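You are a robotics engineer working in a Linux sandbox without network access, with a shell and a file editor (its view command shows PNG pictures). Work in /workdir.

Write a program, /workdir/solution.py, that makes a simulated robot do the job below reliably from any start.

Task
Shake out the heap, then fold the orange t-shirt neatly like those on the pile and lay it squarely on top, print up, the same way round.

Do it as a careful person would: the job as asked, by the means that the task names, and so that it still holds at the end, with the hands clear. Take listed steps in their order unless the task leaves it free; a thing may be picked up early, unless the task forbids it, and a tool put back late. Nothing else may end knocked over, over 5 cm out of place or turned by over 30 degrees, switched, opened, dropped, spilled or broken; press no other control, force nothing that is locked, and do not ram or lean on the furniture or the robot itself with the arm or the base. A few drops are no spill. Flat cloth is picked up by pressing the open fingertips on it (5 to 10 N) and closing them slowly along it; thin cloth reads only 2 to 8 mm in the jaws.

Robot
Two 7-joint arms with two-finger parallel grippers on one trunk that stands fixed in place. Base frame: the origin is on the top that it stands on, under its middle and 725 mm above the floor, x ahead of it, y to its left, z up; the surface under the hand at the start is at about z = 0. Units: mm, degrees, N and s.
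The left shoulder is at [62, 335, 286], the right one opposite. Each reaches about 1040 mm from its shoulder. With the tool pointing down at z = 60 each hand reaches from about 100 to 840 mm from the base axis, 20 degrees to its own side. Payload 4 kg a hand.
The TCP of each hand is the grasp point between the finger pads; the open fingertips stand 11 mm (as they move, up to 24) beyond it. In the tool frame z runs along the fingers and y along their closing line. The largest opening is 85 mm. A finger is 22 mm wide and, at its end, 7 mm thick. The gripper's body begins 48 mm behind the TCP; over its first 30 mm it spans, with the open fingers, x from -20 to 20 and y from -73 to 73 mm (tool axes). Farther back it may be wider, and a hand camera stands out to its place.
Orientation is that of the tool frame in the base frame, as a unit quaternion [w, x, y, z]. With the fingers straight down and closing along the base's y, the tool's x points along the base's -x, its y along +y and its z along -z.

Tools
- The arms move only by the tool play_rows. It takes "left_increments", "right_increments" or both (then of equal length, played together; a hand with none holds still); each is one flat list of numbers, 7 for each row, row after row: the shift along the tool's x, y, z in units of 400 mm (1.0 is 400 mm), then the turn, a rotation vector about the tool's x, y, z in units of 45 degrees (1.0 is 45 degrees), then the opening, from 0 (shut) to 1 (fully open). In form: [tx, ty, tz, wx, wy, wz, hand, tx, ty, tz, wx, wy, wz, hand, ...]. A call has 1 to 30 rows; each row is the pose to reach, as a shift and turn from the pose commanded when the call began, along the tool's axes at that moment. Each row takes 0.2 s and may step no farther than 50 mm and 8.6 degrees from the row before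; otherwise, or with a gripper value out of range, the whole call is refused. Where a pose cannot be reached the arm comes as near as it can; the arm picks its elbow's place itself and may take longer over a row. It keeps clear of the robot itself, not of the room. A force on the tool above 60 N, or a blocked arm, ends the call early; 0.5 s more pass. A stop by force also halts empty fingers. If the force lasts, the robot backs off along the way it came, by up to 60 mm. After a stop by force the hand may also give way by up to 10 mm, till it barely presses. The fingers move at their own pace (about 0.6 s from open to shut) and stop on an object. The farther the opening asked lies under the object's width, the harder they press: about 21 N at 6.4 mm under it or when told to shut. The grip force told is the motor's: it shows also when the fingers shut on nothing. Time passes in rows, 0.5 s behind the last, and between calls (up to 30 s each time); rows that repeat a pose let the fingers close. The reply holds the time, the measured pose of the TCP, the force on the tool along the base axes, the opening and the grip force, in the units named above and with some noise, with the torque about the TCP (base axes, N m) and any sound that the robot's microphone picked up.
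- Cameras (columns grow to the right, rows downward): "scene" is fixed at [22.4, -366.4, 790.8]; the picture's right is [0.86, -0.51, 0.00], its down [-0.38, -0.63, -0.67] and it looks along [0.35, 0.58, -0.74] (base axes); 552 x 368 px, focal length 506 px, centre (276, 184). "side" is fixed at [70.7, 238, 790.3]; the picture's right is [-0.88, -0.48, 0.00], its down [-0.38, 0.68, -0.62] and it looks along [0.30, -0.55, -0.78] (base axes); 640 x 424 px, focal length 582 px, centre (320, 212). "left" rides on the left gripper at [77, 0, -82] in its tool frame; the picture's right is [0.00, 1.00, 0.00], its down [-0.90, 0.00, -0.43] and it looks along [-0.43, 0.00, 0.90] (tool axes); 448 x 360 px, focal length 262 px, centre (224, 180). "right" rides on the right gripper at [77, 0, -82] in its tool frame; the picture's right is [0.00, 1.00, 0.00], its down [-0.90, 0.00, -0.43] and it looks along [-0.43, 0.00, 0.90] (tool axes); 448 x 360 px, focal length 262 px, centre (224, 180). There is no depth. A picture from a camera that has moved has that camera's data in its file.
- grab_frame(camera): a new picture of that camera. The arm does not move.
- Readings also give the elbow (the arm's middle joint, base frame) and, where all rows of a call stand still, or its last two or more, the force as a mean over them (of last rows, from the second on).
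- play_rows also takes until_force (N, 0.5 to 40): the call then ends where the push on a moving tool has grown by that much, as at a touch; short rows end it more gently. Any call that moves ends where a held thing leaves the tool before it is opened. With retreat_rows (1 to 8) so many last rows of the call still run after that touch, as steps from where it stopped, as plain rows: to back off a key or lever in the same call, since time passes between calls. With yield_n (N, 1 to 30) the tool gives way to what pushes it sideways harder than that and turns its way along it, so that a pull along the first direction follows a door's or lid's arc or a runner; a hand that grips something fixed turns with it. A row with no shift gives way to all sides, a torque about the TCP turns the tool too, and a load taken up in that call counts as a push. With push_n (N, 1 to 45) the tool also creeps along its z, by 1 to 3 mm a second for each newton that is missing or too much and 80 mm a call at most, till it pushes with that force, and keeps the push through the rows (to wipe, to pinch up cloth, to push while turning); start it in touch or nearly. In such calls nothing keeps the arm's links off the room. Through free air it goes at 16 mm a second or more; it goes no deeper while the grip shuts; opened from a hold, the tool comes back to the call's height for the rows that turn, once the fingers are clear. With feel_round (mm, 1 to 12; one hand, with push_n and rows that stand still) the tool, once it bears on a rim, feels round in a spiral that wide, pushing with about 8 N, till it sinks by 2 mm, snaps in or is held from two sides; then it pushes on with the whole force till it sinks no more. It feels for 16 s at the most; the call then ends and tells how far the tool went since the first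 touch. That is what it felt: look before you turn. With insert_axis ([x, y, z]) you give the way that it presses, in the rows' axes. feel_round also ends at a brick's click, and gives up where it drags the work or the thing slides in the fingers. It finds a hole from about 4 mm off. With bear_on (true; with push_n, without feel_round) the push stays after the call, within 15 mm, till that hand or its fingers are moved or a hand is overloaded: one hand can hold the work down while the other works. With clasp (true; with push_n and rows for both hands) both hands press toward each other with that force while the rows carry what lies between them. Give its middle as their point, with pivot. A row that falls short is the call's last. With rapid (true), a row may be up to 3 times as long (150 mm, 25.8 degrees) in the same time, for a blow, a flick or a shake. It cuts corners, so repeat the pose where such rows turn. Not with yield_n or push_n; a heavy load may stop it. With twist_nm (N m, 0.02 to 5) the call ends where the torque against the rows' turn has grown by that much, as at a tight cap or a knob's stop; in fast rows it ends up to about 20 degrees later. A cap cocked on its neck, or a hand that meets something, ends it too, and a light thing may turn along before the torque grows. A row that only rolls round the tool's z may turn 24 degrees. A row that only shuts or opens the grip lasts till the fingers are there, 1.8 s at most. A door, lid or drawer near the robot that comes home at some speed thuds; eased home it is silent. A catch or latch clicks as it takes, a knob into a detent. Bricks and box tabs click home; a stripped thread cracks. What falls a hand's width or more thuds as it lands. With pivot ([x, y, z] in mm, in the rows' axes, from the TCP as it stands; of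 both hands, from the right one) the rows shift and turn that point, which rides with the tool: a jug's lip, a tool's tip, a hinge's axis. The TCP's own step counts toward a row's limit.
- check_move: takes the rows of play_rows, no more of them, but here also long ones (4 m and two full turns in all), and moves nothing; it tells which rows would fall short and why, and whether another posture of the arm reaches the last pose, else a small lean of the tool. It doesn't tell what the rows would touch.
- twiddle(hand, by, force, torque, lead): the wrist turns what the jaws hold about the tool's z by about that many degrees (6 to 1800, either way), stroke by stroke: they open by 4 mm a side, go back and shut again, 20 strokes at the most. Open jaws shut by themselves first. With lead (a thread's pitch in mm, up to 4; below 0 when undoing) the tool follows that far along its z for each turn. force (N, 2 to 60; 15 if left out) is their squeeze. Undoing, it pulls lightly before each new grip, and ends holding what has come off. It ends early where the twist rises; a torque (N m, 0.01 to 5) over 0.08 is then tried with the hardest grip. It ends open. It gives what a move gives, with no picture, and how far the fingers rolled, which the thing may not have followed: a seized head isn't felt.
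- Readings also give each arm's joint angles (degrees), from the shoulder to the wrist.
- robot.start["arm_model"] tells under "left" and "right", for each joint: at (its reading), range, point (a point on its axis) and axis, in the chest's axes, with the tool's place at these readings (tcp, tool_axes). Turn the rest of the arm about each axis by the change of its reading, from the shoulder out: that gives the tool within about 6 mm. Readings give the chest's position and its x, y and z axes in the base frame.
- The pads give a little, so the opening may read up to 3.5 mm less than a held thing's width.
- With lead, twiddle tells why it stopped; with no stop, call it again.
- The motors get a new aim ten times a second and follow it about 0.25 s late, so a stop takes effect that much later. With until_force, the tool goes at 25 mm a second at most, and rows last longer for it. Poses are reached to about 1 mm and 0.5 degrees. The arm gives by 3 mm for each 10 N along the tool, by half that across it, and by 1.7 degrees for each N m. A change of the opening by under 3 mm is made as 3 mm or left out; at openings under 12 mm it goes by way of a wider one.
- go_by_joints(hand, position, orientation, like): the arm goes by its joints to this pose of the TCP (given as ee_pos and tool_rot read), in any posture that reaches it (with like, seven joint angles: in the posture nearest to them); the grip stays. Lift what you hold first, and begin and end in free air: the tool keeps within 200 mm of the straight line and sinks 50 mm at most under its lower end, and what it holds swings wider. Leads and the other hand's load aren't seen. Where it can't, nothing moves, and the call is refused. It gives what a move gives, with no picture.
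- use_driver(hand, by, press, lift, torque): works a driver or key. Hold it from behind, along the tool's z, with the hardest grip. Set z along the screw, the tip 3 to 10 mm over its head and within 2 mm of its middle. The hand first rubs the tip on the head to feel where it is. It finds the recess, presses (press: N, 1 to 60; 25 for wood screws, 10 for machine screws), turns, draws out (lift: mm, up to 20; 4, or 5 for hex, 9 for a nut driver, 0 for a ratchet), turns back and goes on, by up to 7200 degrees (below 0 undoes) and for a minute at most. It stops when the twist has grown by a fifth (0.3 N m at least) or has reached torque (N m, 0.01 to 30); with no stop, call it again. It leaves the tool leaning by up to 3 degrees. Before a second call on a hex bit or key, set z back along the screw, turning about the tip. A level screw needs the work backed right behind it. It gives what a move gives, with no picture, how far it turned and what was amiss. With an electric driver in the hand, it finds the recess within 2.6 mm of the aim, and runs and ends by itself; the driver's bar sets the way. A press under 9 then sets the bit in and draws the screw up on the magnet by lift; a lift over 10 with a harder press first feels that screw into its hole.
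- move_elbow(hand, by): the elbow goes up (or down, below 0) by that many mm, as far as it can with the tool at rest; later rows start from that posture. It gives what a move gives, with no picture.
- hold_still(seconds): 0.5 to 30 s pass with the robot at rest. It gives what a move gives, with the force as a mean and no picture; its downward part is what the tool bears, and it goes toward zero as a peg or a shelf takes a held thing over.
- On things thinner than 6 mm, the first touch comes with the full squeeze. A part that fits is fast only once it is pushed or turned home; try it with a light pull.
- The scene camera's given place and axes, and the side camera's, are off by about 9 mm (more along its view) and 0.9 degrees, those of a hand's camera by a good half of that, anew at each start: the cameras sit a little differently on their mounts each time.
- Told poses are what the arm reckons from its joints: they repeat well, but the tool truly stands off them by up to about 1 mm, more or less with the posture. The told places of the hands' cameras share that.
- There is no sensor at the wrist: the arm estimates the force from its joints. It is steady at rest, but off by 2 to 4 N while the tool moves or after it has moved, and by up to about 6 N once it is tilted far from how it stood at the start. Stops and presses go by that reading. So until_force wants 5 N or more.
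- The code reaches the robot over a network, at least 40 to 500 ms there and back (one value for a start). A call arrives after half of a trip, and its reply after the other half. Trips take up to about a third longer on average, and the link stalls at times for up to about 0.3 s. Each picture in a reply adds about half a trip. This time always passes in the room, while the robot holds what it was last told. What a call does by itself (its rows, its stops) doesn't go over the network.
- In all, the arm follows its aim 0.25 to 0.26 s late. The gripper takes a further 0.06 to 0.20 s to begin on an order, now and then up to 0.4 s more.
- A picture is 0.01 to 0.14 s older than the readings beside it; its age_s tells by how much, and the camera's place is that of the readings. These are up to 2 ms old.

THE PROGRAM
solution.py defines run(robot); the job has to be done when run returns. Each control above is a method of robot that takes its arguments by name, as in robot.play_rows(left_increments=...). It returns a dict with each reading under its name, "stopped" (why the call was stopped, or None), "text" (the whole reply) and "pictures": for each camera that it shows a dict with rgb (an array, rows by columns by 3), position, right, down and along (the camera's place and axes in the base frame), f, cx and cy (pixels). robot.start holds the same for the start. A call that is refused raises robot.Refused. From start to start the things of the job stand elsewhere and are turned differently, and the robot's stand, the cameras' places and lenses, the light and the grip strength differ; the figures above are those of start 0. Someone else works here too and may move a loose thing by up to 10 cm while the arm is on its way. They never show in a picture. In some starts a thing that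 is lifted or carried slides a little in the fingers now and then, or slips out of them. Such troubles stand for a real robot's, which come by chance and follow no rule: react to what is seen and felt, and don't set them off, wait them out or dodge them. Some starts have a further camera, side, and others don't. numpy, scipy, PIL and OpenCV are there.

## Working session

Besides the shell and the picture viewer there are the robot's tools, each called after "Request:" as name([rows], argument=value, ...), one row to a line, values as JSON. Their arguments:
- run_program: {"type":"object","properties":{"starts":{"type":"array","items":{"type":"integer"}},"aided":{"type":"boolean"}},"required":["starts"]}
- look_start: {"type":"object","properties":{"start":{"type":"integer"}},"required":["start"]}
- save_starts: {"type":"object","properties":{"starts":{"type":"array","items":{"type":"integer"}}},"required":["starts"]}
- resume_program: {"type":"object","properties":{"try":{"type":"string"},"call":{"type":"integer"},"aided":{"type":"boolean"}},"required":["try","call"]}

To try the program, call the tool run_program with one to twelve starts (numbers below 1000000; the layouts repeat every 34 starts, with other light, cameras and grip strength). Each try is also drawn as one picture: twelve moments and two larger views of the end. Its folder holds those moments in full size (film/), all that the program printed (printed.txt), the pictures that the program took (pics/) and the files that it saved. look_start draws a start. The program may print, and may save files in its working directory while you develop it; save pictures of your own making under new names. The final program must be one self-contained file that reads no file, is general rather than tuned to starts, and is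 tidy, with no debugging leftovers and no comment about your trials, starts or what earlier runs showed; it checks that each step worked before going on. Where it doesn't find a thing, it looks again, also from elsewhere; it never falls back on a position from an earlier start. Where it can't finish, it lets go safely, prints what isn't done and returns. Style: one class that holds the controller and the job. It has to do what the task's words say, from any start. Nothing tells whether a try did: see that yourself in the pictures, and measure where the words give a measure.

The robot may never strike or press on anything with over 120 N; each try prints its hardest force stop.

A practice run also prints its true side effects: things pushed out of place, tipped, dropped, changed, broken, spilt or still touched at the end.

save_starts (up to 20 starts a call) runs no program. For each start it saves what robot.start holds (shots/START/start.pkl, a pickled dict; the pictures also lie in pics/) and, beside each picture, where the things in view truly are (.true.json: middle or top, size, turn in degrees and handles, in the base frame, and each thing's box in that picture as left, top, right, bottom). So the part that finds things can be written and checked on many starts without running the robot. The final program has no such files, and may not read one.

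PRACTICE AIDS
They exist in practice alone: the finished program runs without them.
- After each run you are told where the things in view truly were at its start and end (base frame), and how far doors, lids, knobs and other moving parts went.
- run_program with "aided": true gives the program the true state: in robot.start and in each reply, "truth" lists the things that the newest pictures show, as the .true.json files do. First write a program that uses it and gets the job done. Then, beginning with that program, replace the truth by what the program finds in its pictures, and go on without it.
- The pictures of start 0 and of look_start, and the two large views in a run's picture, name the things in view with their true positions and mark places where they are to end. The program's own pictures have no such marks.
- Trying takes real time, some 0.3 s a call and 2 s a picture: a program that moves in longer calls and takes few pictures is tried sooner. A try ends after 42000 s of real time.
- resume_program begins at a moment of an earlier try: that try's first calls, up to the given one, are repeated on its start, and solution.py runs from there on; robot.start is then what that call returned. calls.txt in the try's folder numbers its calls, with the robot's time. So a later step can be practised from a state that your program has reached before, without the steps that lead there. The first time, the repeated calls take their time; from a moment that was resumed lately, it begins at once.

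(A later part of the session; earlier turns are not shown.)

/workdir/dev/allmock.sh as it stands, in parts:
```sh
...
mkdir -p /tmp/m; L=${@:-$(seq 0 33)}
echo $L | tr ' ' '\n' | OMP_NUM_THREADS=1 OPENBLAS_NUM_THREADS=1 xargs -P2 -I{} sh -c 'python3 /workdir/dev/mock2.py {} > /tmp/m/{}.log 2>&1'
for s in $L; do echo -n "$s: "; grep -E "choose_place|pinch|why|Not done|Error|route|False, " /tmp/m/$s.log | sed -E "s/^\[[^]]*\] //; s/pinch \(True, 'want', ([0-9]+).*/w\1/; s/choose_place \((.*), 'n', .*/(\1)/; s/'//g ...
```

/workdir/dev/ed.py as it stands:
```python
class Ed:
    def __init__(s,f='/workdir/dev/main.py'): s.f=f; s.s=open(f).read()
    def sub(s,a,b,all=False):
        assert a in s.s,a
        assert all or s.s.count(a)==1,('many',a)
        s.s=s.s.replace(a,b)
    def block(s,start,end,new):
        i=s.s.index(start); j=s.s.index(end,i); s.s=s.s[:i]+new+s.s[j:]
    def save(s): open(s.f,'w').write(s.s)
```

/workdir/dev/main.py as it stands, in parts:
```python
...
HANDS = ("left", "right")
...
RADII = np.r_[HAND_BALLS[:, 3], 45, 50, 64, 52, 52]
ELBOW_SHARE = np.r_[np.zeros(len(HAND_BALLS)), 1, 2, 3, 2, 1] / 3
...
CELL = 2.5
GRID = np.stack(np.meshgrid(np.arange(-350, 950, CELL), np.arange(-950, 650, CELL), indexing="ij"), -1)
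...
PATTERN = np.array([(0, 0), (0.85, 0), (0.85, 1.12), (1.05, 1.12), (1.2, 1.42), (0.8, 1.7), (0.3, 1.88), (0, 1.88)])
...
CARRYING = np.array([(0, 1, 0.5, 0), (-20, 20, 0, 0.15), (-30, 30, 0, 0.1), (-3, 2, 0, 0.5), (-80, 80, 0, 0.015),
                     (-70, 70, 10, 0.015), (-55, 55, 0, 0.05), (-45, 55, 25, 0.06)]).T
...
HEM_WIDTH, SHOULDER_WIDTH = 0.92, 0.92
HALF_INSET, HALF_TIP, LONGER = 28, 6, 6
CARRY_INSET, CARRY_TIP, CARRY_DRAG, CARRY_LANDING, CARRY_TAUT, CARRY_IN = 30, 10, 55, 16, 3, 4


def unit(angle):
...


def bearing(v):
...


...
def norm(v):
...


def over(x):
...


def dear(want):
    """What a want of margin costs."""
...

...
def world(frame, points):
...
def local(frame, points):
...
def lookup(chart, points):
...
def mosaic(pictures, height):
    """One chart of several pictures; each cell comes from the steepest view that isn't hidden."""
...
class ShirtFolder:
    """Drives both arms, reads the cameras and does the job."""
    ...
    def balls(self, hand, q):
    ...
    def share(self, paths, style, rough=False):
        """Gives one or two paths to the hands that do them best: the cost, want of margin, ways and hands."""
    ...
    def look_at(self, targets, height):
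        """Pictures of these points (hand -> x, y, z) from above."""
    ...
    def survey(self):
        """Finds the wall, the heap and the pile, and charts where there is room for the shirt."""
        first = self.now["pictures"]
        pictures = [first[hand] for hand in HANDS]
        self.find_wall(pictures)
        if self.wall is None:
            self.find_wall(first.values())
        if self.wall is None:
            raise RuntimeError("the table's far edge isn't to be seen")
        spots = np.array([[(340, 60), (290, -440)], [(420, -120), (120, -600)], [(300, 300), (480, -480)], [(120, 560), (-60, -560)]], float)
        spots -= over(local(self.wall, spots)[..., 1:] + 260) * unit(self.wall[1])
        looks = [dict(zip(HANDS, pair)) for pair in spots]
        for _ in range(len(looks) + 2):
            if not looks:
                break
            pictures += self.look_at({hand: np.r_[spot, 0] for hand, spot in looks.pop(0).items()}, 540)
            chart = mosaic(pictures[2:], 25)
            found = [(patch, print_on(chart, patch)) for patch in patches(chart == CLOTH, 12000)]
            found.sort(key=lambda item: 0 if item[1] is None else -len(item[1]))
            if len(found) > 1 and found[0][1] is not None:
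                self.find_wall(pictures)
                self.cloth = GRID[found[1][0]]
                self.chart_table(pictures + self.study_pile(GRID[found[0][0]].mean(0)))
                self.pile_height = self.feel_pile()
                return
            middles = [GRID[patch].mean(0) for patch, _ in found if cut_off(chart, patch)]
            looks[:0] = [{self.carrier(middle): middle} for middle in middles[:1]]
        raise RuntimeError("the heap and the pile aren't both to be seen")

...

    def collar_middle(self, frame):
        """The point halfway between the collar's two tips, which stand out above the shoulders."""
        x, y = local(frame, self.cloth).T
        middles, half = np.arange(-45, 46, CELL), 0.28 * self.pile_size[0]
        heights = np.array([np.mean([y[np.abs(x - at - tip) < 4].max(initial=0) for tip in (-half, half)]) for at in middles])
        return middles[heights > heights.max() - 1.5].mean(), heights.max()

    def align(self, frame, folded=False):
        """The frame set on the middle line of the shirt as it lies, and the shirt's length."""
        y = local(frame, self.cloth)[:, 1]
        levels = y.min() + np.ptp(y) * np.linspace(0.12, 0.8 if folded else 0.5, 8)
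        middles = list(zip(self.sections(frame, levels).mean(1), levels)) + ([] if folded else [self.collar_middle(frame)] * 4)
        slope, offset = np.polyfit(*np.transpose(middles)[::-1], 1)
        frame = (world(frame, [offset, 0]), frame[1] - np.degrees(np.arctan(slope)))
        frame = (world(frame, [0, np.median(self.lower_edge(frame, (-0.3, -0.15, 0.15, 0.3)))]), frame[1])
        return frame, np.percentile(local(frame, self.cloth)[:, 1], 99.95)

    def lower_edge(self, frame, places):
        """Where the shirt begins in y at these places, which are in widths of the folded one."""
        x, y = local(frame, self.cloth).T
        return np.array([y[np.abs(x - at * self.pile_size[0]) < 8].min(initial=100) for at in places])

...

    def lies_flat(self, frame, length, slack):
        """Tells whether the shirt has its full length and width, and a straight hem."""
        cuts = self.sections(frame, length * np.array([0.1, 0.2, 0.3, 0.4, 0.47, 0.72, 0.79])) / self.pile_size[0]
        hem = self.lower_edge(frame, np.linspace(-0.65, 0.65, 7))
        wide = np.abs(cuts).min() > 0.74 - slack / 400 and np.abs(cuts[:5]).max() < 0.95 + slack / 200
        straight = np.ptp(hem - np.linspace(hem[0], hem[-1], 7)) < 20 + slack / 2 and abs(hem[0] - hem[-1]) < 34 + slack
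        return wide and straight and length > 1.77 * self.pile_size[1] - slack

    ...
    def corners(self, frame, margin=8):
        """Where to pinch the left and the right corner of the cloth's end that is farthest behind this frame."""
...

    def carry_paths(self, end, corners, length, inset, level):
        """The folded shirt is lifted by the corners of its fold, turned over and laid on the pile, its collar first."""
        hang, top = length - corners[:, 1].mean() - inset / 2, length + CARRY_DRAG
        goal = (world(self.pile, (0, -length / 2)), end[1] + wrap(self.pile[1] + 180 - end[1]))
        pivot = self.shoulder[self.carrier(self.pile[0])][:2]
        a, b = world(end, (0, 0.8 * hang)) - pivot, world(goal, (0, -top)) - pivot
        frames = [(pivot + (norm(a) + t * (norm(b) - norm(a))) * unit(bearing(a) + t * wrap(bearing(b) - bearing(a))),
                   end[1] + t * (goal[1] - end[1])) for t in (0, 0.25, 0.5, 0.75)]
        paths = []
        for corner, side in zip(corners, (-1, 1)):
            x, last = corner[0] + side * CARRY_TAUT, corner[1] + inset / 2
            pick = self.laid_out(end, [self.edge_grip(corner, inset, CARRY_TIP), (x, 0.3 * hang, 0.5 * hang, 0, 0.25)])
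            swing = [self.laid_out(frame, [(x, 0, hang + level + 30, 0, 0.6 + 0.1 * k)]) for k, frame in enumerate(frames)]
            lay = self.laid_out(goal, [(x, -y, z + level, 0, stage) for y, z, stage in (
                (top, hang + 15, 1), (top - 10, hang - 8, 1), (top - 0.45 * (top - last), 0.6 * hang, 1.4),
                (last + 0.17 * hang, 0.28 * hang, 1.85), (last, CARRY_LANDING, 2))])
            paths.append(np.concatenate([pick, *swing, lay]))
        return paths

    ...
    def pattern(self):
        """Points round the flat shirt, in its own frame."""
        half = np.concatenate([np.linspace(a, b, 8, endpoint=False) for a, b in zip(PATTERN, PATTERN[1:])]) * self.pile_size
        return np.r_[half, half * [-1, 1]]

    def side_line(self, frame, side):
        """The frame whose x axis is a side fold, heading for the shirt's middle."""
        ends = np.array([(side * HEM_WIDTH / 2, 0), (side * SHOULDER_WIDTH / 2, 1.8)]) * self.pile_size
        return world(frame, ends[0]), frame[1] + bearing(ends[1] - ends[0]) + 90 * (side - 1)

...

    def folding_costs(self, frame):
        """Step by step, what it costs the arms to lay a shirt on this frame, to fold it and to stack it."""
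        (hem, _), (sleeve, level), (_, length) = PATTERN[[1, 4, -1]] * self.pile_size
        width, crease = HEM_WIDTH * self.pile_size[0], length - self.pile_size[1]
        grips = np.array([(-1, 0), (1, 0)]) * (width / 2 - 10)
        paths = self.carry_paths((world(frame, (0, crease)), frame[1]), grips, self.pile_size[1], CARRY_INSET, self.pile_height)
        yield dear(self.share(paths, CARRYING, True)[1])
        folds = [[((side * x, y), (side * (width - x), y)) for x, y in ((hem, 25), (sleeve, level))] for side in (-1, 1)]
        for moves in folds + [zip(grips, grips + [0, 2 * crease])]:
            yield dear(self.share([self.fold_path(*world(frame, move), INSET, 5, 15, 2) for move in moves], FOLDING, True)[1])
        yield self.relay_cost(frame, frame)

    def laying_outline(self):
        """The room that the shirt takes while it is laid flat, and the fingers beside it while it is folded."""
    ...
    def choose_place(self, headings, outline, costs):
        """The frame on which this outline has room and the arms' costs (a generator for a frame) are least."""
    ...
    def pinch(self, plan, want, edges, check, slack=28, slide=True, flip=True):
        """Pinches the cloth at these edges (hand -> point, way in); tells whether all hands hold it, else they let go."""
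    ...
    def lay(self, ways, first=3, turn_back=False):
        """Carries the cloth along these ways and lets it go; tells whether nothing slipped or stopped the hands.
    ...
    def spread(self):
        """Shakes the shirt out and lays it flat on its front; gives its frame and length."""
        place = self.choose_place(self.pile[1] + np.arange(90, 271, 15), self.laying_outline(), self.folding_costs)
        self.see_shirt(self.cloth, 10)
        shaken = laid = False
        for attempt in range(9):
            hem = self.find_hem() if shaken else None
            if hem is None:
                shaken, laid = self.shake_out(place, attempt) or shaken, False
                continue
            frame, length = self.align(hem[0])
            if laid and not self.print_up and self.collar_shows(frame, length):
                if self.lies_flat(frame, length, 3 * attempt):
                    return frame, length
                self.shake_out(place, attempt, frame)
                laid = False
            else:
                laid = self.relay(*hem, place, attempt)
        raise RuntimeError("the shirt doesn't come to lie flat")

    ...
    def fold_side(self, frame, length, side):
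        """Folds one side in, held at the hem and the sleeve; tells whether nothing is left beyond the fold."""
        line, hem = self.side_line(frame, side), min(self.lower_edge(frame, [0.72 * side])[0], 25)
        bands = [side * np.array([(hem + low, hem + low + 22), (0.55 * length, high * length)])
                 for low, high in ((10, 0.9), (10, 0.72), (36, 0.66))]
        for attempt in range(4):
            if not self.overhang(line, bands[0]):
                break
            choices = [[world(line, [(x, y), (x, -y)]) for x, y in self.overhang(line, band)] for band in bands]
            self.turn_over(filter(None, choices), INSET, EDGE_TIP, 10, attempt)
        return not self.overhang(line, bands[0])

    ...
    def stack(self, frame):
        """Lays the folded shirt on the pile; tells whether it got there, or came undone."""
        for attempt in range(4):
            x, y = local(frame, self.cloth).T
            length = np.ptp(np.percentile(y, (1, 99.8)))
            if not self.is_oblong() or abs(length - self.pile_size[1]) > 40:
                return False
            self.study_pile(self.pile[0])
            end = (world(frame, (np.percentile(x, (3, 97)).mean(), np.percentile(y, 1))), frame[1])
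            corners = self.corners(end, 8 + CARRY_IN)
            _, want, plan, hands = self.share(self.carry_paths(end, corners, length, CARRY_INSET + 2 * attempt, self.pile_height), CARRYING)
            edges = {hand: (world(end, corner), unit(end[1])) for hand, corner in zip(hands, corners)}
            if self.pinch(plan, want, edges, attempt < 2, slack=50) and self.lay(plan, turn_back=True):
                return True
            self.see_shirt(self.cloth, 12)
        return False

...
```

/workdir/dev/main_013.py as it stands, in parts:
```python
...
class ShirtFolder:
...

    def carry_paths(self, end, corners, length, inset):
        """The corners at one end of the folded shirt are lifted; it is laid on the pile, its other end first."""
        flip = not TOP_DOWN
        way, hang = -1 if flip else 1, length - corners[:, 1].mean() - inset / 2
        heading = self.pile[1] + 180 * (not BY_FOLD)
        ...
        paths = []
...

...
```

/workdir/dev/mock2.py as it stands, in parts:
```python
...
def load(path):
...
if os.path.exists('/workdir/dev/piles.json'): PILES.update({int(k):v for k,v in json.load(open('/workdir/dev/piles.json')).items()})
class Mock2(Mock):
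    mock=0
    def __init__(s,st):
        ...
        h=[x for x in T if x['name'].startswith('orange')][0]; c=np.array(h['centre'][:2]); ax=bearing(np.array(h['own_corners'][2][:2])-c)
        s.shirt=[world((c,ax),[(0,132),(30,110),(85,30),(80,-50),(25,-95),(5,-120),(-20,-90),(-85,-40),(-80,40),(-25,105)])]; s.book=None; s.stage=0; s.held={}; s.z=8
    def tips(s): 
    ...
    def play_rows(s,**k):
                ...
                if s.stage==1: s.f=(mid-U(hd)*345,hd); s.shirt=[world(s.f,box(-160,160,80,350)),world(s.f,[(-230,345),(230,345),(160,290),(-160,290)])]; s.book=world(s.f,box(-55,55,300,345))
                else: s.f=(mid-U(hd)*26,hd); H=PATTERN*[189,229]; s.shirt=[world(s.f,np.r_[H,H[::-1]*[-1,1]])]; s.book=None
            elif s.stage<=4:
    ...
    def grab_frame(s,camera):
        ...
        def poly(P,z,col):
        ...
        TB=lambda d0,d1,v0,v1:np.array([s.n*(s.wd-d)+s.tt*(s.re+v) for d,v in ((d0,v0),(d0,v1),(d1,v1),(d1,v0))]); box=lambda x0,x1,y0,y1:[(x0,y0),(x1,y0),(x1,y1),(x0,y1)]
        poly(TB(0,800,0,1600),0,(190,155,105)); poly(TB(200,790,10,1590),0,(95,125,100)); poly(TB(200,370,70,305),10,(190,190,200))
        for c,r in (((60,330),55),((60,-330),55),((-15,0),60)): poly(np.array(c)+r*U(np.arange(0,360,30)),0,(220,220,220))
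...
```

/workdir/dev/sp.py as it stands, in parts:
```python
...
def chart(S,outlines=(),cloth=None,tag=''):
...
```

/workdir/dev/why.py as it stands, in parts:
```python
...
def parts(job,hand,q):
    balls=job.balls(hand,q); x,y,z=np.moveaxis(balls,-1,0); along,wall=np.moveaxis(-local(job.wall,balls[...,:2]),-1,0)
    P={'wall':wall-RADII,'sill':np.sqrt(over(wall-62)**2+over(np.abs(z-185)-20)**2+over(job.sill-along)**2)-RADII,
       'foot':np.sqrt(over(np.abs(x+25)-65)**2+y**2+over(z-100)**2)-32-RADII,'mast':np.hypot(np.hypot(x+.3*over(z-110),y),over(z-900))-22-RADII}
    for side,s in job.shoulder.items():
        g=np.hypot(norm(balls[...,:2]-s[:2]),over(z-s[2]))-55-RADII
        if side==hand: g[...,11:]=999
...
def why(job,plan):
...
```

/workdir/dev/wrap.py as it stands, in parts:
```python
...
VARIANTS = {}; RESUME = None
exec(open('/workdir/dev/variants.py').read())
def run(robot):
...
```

View /tmp/a.jpg

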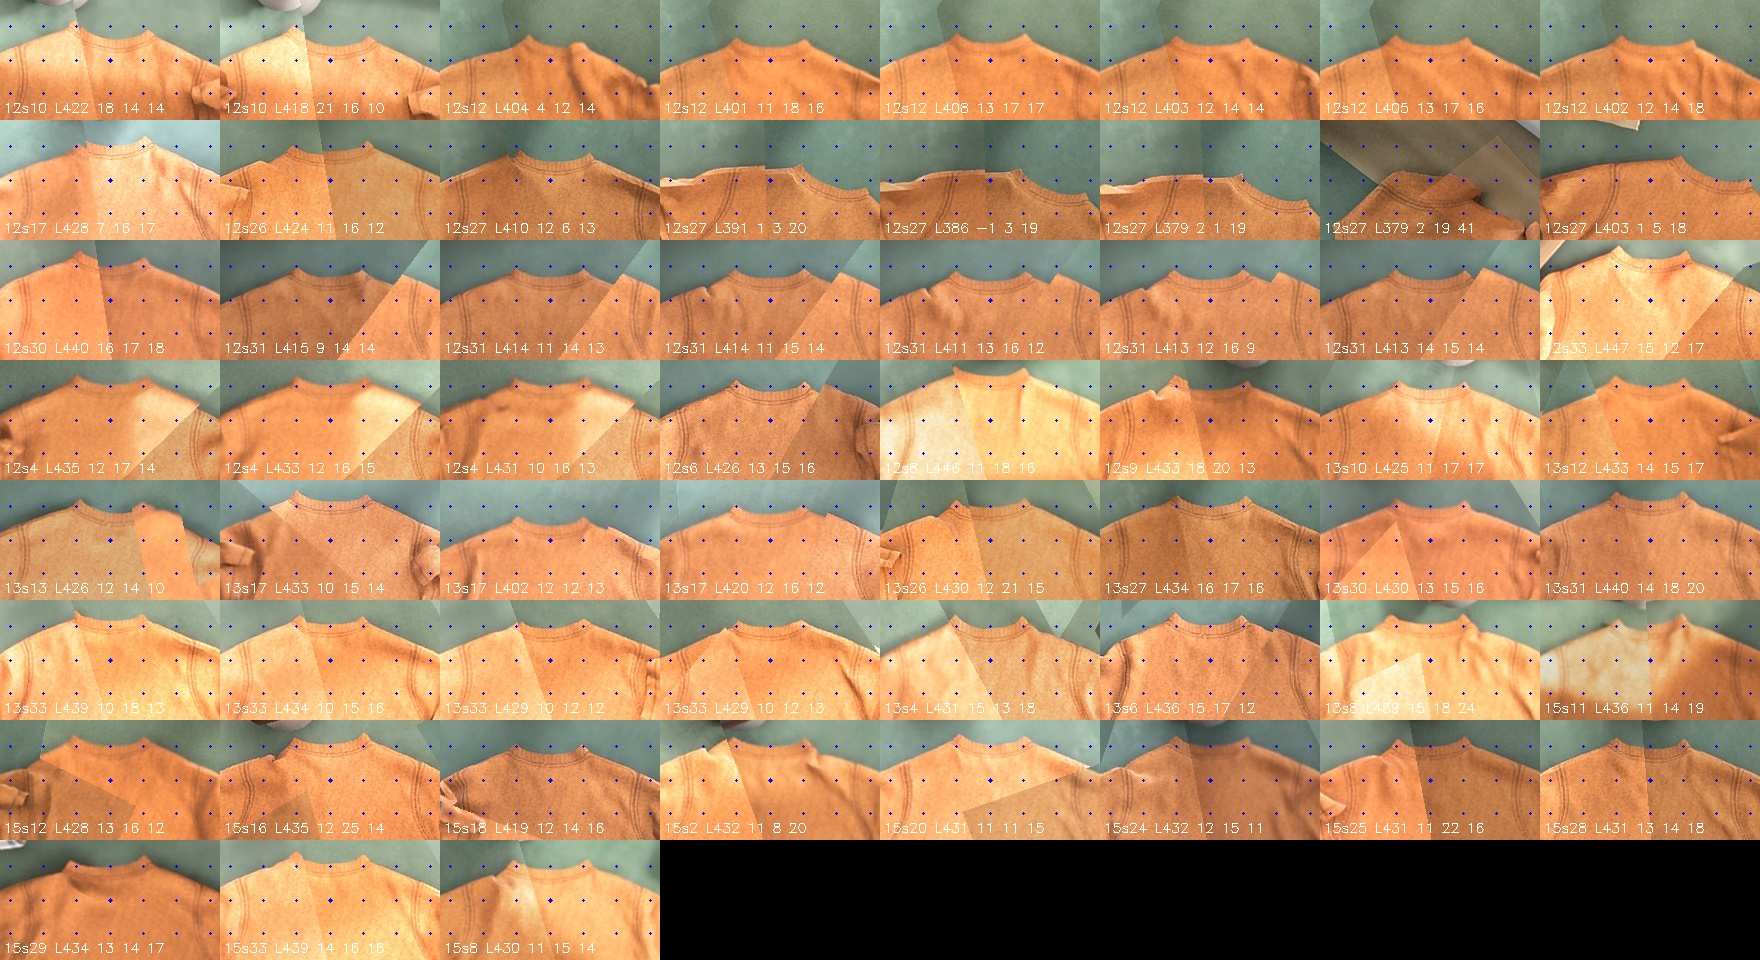

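```bash
cd /workdir; cat > /tmp/e.py <<'E'
import sys; sys.path.insert(0,'/workdir/dev')
from ed import Ed
e=Ed()
e.block('    def collar_middle(self','    def align(self','''    def ends(self, frame, places):
        """Where the shirt begins and where it ends in y at these values of x."""
        x, y = local(frame, self.cloth).T
        cuts = [y[np.abs(x - at) < 4] for at in places]
        return np.array([(cut.min(initial=100), cut.max(initial=0)) for cut in cuts]).T

    def collar_middle(self, frame):
        """The point halfway between the collar's two tips, which stand out above the shoulders."""
        middles, half = np.arange(-45, 46, CELL), 0.28 * self.pile_size[0]
        heights = (self.ends(frame, middles - half)[1] + self.ends(frame, middles + half)[1]) / 2
        return middles[heights > heights.max() - 1.5].mean(), heights.max()

    def collar_shows(self, frame):
        middle, height = self.collar_middle(frame)
        left, neck, right = self.ends(frame, middle + self.pile_size[0] * np.array([-0.45, 0, 0.45]))[1]
        return abs(middle) < 15 and min(height - neck, height - (left + right) / 2) > 4

''')
e.block('    def lower_edge(self','    def lies_flat(self','')
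e.sub("np.median(self.lower_edge(frame, (-0.3, -0.15, 0.15, 0.3)))","np.median(self.ends(frame, (-60, -30, 30, 60))[0])")
e.sub("hem = self.lower_edge(frame, np.linspace(-0.65, 0.65, 7))","hem = self.ends(frame, self.pile_size[0] * np.linspace(-0.65, 0.65, 7))[0]")
e.sub("min(self.lower_edge(frame, [0.72 * side])[0], 25)","min(self.ends(frame, [0.72 * side * self.pile_size[0]])[0, 0], 25)")
e.sub("self.collar_shows(frame, length)","self.collar_shows(frame)")
e.sub("length > 1.77 * self","length > 1.78 * self")
e.sub('''        ends = np.array([(side * HEM_WIDTH / 2, 0), (side * SHOULDER_WIDTH / 2, 1.8)]) * self.pile_size''','''        ends = np.array([(side * HEM_WIDTH / 2, 0), (side * SHOULDER_WIDTH / 2, 1.8)]) * self.pile_size''')
e.save()
m=Ed('/workdir/dev/mock2.py')
m.sub("H=PATTERN*[189,229];","H=np.r_[PATTERN[:-1]*[189,229],[(30,420),(0,418)]];")
m.sub("poly(TB(200,370,70,305),10,(190,190,200))","s.duster is None or poly(s.duster,10,(190,190,200))")
m.sub("s.book=None; s.stage=0;","s.duster=DUSTER(s); s.book=None; s.stage=0;")
m.sub("class Mock2(Mock):","""def DUSTER(s):
    d=[x for x in s.start['truth'] if 'duster' in x['name']]
    if not d: return None
    c=np.array(d[0]['corners'])[:,:2]; return c.mean(0)+(c-c.mean(0))*1.05
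class Mock2(Mock):""")
m.save()
y=Ed('/workdir/dev/why.py')
y.sub("P={'wall':wall-RADII,","P={'wall':wall-RADII-(2*np.abs(q[...,2:3])+3*over(35-np.abs(q[...,5:6])))*ELBOW_SHARE,")
y.sub("g=np.hypot(norm(balls[...,:2]-s[:2]),over(z-s[2]))-55-RADII","g=np.minimum(np.hypot(norm(balls[...,:2]-s[:2]),over(z-s[2]))-55,norm(balls-s)-78)-RADII")
y.save()
E
python3 /tmp/e.py && cat dev/main.py dev/wrap.py > solution.py; python3 - <<'E'
import sys,pickle,json,glob,cv2,numpy as np
sys.path.insert(0,'/workdir/dev')
from mock2 import *
import sp
S=pickle.load(open('runs/015_start2/state76.pkl','rb')); m=Mock2(2)
print(m.duster); i=np.argwhere(S['things']<1); P=GRID[i[:,0],i[:,1]]; P=P[np.linalg.norm(P-m.duster.mean(0),axis=1)<125]; print(cv2.approxPolyDP(cv2.convexHull(P.astype('f4')),8,True)[:,0])
E
timeout 500 dev/allmock.sh 2 25 0 32
```

```text
[[ 542.5625 -365.7625]
 [ 619.2125 -267.0625]
 [ 512.1125 -119.0125]
 [ 449.1125 -143.1625]]
[[ 560.  -340. ]
 [ 622.5 -290. ]
 [ 627.5 -252.5]
 [ 572.5 -175. ]
 [ 517.5 -135. ]
 [ 485.  -137.5]
 [ 487.5 -260. ]
 [ 537.5 -340. ]]
2: ([263,-63],290,room,11,[0,0,2,6,0]) ([280,-60],255,room,47,[1,0]) w0 w0 R[r,l,r],22 w0 w0 R[l,l,r],4 w0 w0 [  92 256.8]
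25: ([238,-22],171,room,5,[0,0,0,0,0]) ([370,-30],225,room,47,[1,0]) w0 w0 w0 R[l,r,r],22 w0 w0 w0 R[l,l,r],54 [  51 263.8]
0: ([290,-28],301,room,22,[0,0,0,0,3]) ([280,-45],255,room,44,[0,0]) w0 w0 w0 w0 R[r,l,lr],3 w0 R[r,l,r],22 w0 [  95 277.2]
32: ([321,-71],171,room,-21,[1,0,1,1,1]) ([220,0],180,room,50,[0,1]) w0 w0 w0 w0 R[l,l,r],25 w0 w0 R[l,r,l],49 [  65 279.8]
```

```bash
cd /workdir; cat > /tmp/e.py <<'E'
import sys; sys.path.insert(0,'/workdir/dev')
from ed import Ed
m=Ed('/workdir/dev/mock2.py')
m.sub("c=np.array(d[0]['corners'])[:,:2]; return c.mean(0)+(c-c.mean(0))*1.05","""c=np.array(d[0]['corners'])[:,:2]; r=np.array([[542.6,-365.8],[619.2,-267.1],[512.1,-119.],[449.1,-143.2]])
    F=lambda q:(q.mean(0),bearing(np.linalg.svd(q-q.mean(0))[2][0]*np.sign(np.linalg.svd(q-q.mean(0))[2][0][1])))
    return world(F(c),local(F(r),np.array([(560,-340),(622,-290),(627,-252),(572,-175),(517,-135),(485,-137),(487,-260),(537,-340)],float)))""")
m.save()
E
python3 /tmp/e.py; cat > dev/fp.py <<'E'
# folding place alone, in the mock: fp.py layouts (env V); draws /tmp/m/fp<st>.png
import sys,os,time; sys.path.insert(0,'/workdir/dev')
from mock2 import *
import main as M, sp
if os.environ.get('V'): vars(M).update(eval('dict('+os.environ['V']+')'))
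for st in map(int,sys.argv[1:]):
    j=M.ShirtFolder(Mock2(st)); j.survey(); t=time.time()
    f=j.folding_place() if hasattr(j,'folding_place') else j.choose_place(j.pile[1]+np.arange(90,271,15),j.laying_outline(),j.folding_costs); o=j.laying_outline()
    print(st,'wall',round(j.wall[0]@M.unit(j.wall[1])),'pile',j.pile[0].round(),round(j.pile[1]),'mid',M.world(f,o.mean(0)).round(),round(f[1]),'room',round(M.lookup(j.space,M.world(f,o)).min()),[round(c) for c in j.folding_costs(f)],round(time.time()-t),'s',flush=True)
    cv2.imwrite(f'/tmp/m/fp{st}.png',sp.chart(vars(j),[(M.world(f,o),(0,100,255))],None,str(st)))
E
cat > dev/allfp.sh <<'E'
#!/bin/bash
L=${@:-$(seq 0 33)}
echo $L | tr ' ' '\n' | OMP_NUM_THREADS=1 OPENBLAS_NUM_THREADS=1 xargs -P2 -I{} python3 /workdir/dev/fp.py {} 2>&1 | sort -n
python3 - $L <<'P'
import sys,cv2,numpy as np
T=[cv2.resize(cv2.imread(f'/tmp/m/fp{s}.png'),None,fx=.6,fy=.6,interpolation=cv2.INTER_AREA) for s in sys.argv[1:]]
while len(T)%6: T.append(T[0]*0)
cv2.imwrite('/tmp/a.png',np.vstack([np.hstack(T[i:i+6]) for i in range(0,len(T),6)]))
P
E
chmod +x dev/allfp.sh; timeout 570 dev/allfp.sh 0 1 2 3 5 7 13 15 19 21 22 23 25 32 9 14 10 16
```

```text
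0 wall 502 pile [ 348. -407.] 61 mid [237.  -9.] 157 room -5 [0, 0, 0, 1, 2] 44 s
1 wall 698 pile [ 144. -537.] 356 mid [ 268. -164.] 599 room 32 [33, 0, 0, 0, 0] 90 s
2 wall 490 pile [ 346. -418.] 48 mid [220. -60.] 168 room -8 [0, 0, 0, 0, 0] 38 s
3 wall 692 pile [ 102. -512.] 358 mid [257.  20.] 558 room 7 [178, 0, 0, 0, 2] 84 s
5 wall 741 pile [ 225. -156.] 357 mid [392. 290.] 465 room 15 [0, 0, 0, 0, 1] 32 s
7 wall 759 pile [ 223. -157.] 3 mid [409. 299.] 103 room 22 [0, 0, 1, 0, 0] 28 s
9 wall 452 pile [ 320. -572.] 24 mid [ 257. -176.] 230 room 18 [0, 0, 0, 0, 0] 55 s
10 wall 552 pile [ 401. -356.] 48 mid [243.  15.] 179 room 12 [0, 1, 0, 0, 2] 21 s
13 wall 740 pile [ 197. -621.] 359 mid [340. -45.] 584 room 75 [1, 0, 0, 0, 2] 11 s
14 wall 501 pile [ 316. -448.] 53 mid [250. -20.] 167 room 15 [0, 0, 1, 0, 0] 33 s
15 wall 731 pile [ 156. -630.] 19 mid [338. -35.] 223 room 37 [4, 0, 0, 0, 2] 41 s
16 wall 553 pile [ 386. -422.] 51 mid [259.  -1.] 201 room 20 [0, 0, 0, 0, 2] 25 s
19 wall 501 pile [ 306. -420.] 40 mid [251. -38.] 163 room 15 [0, 2, 0, 0, 0] 21 s
21 wall 511 pile [ -93. -644.] 16 mid [ 134. -270.] 236 room -2 [3280, 55, 55, 17, 10] 75 s
22 wall 698 pile [ 158. -576.] 358 mid [305.  -2.] 577 room 35 [0, 0, 0, 0, 3] 33 s
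23 wall 456 pile [ -82. -526.] 1 mid [  96. -118.] 253 room -26 [547, 2, 4, 1, 140] 189 s
25 wall 498 pile [ 320. -452.] 67 mid [252. -43.] 161 room 13 [0, 0, 0, 0, 0] 31 s
32 wall 501 pile [ 353. -375.] 49 mid [290. -35.] 298 room -12 [0, 0, 0, 1, 0] 59 s
```

View /tmp/a.png

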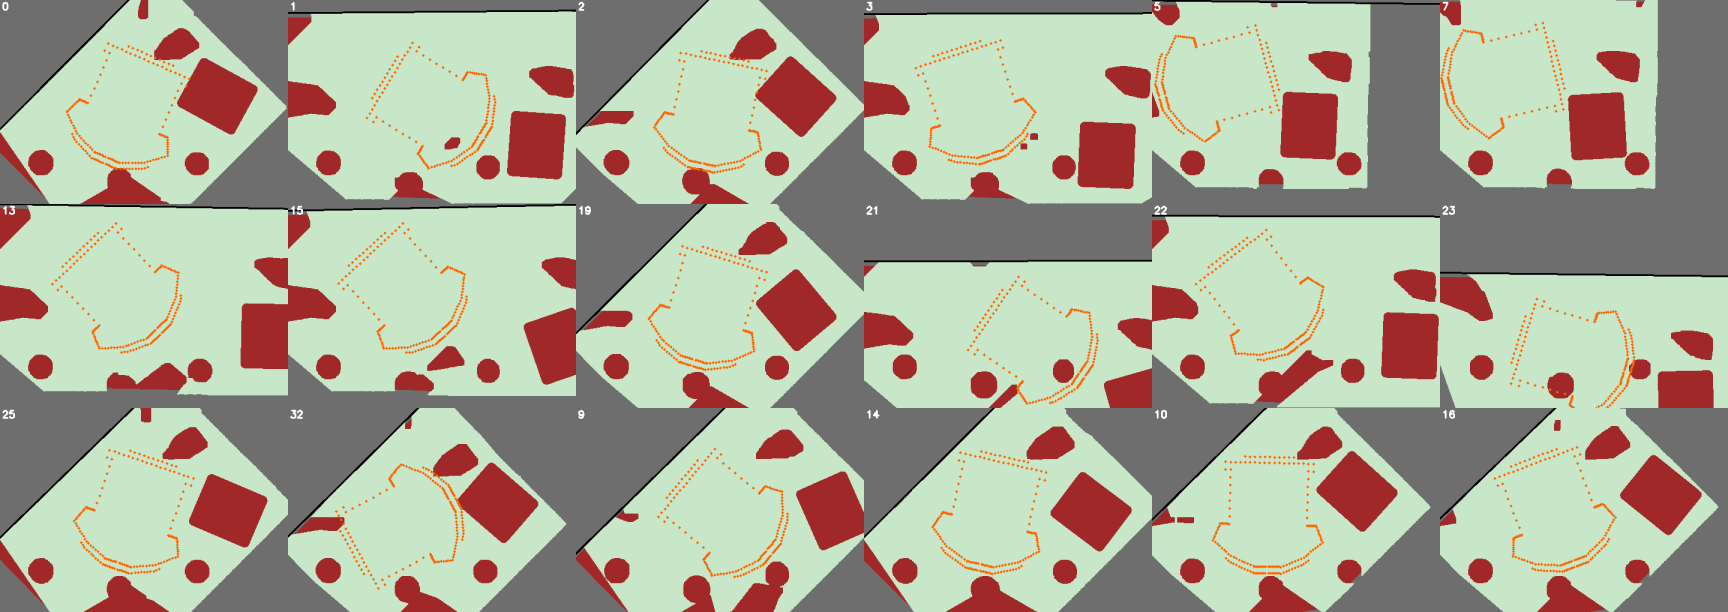

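```bash
cd /workdir; cat > /tmp/e.py <<'E'
import sys; sys.path.insert(0,'/workdir/dev')
from ed import Ed
e=Ed()
e.sub('''        """Points round the flat shirt, in its own frame."""
        half = np.concatenate([np.linspace(a, b, 8, endpoint=False) for a, b in zip(PATTERN, PATTERN[1:])]) * self.pile_size
        return np.r_[half, half * [-1, 1]]
''','''        """Points round the flat shirt and within it, in its own frame."""
        rim = np.concatenate([np.linspace(a, b, 8, endpoint=False) for a, b in zip(PATTERN, PATTERN[1:])])
        half = np.r_[rim, list(product((0.18, 0.53), (0.3, 0.6, 0.9, 1.2, 1.5)))] * self.pile_size
        return np.r_[half, half * [-1, 1]]
''')
e.block("        spots = np.array([[(340, 60)","            chart = mosaic(pictures[2:], 25)","""        spots = np.array([[(300, 330), (220, -150)], [(340, 20), (290, -440)], [(420, -120), (120, -600)], [(300, 300), (480, -480)],
                          [(120, 560), (-60, -560)]], float)
        spots -= over(local(self.wall, spots)[..., 1:] + 260) * unit(self.wall[1])
        looks = [dict(zip(HANDS, pair)) for pair in spots]
        for count in range(len(looks) + 2):
            if not looks:
                break
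            pictures += self.look_at({hand: np.r_[spot, 0] for hand, spot in looks.pop(0).items()}, 540)
            if count == 0:
                continue
""")
e.sub('''        """The folded shirt is lifted by the corners of its fold, turned over and laid on the pile, its collar first."""''',
'''        """The folded shirt is lifted at these places of its fold, turned over and laid on the pile, its collar first."""''')
e.sub('''        for corner, side in zip(corners, (-1, 1)):
            x, last = corner[0] + side * CARRY_TAUT, corner[1] + inset / 2
''','''        for corner in corners:
            x, last = corner[0] + np.sign(corner[0]) * CARRY_TAUT, corner[1] + inset / 2
''')
e.sub('''        paths = self.carry_paths((world(frame, (0, crease)), frame[1]), grips, self.pile_size[1], CARRY_INSET, self.pile_height)
        yield dear(self.share(paths, CARRYING, True)[1])
''','''        yield self.plan_carry((world(frame, (0, crease)), frame[1]), grips, self.pile_size[1], CARRY_INSET, True)[0]
''')
e.sub('''    def folding_costs(self, frame):''','''    def plan_carry(self, end, corners, length, inset, rough=False):
        """Carries by both corners, or with one hand by the middle: the cost, want of margin, ways and hand -> grip."""
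        best = (np.inf,)
        for grips, extra in ((corners, 1000 * ONE_HAND), (np.array([(0, corners[:, 1].mean())]), 20)):
            if extra < best[0]:
                _, want, plan, hands = self.share(self.carry_paths(end, grips, length, inset), CARRYING, rough)
                best = min(best, (dear(want) + extra, want, plan, dict(zip(hands, grips))), key=lambda item: item[0])
        return best

    def folding_costs(self, frame):''')
e.sub("def carry_paths(self, end, corners, length, inset, level):","def carry_paths(self, end, corners, length, inset):")
e.sub("        hang, top = length - corners[:, 1].mean() - inset / 2, length + CARRY_DRAG\n","        hang, top, level = length - corners[:, 1].mean() - inset / 2, length + CARRY_DRAG, self.pile_height\n")
e.sub('''            corners = self.corners(end, 8 + CARRY_IN)
            _, want, plan, hands = self.share(self.carry_paths(end, corners, length, CARRY_INSET + 2 * attempt, self.pile_height), CARRYING)
            edges = {hand: (world(end, corner), unit(end[1])) for hand, corner in zip(hands, corners)}
            if self.pinch(plan, want, edges, attempt < 2, slack=50) and self.lay(plan, turn_back=True):
''','''            _, want, plan, grips = self.plan_carry(end, self.corners(end, 8 + CARRY_IN), length, CARRY_INSET + 2 * attempt)
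            edges = {hand: (world(end, grip), unit(end[1])) for hand, grip in grips.items()}
            if self.pinch(plan, want, edges, attempt < 2, slack=50) and self.lay({hand: plan[hand] for hand in grips}, turn_back=True):
''')
e.sub("HALF_INSET, HALF_TIP, LONGER = 28, 6, 6\n","HALF_INSET, HALF_TIP, LONGER = 28, 6, 6\nONE_HAND = False\n")
e.save()
E
python3 /tmp/e.py;  timeout 570 dev/allfp.sh 0 1 2 3 21 23 32 5 22 25
```

```text
0 wall 505 pile [ 353. -416.] 61 mid [222. -55.] 167 room -2 [0, 0, 0, 0, 0] 38 s
1 wall 706 pile [ 145. -539.] 356 mid [344. -37.] 605 room 62 [20, 0, 0, 0, 0] 101 s
2 wall 509 pile [ 346. -418.] 48 mid [250.   5.] 155 room 2 [1, 0, 0, 0, 4] 48 s
3 wall 703 pile [ 101. -515.] 358 mid [330. -49.] 596 room 66 [20, 1, 0, 0, 0] 99 s
5 wall 743 pile [ 223. -155.] 358 mid [373. 304.] 469 room 28 [0, 0, 0, 0, 0] 54 s
21 wall 510 pile [ -94. -646.] 16 mid [ 165. -126.] 252 room -14 [20, 12, 2, 0, 13] 174 s
22 wall 705 pile [ 158. -576.] 358 mid [310. -45.] 583 room 45 [0, 0, 0, 1, 1] 21 s
23 wall 456 pile [ -82. -526.] 1 mid [ 120. -161.] 246 room -29 [44, 0, 0, 2, 118] 293 s
25 wall 506 pile [ 323. -460.] 67 mid [249.  -6.] 167 room 17 [0, 0, 1, 0, 0] 36 s
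32 wall 507 pile [ 357. -379.] 49 mid [244. -24.] 200 room 2 [0, 0, 3, 1, 27] 115 s
```

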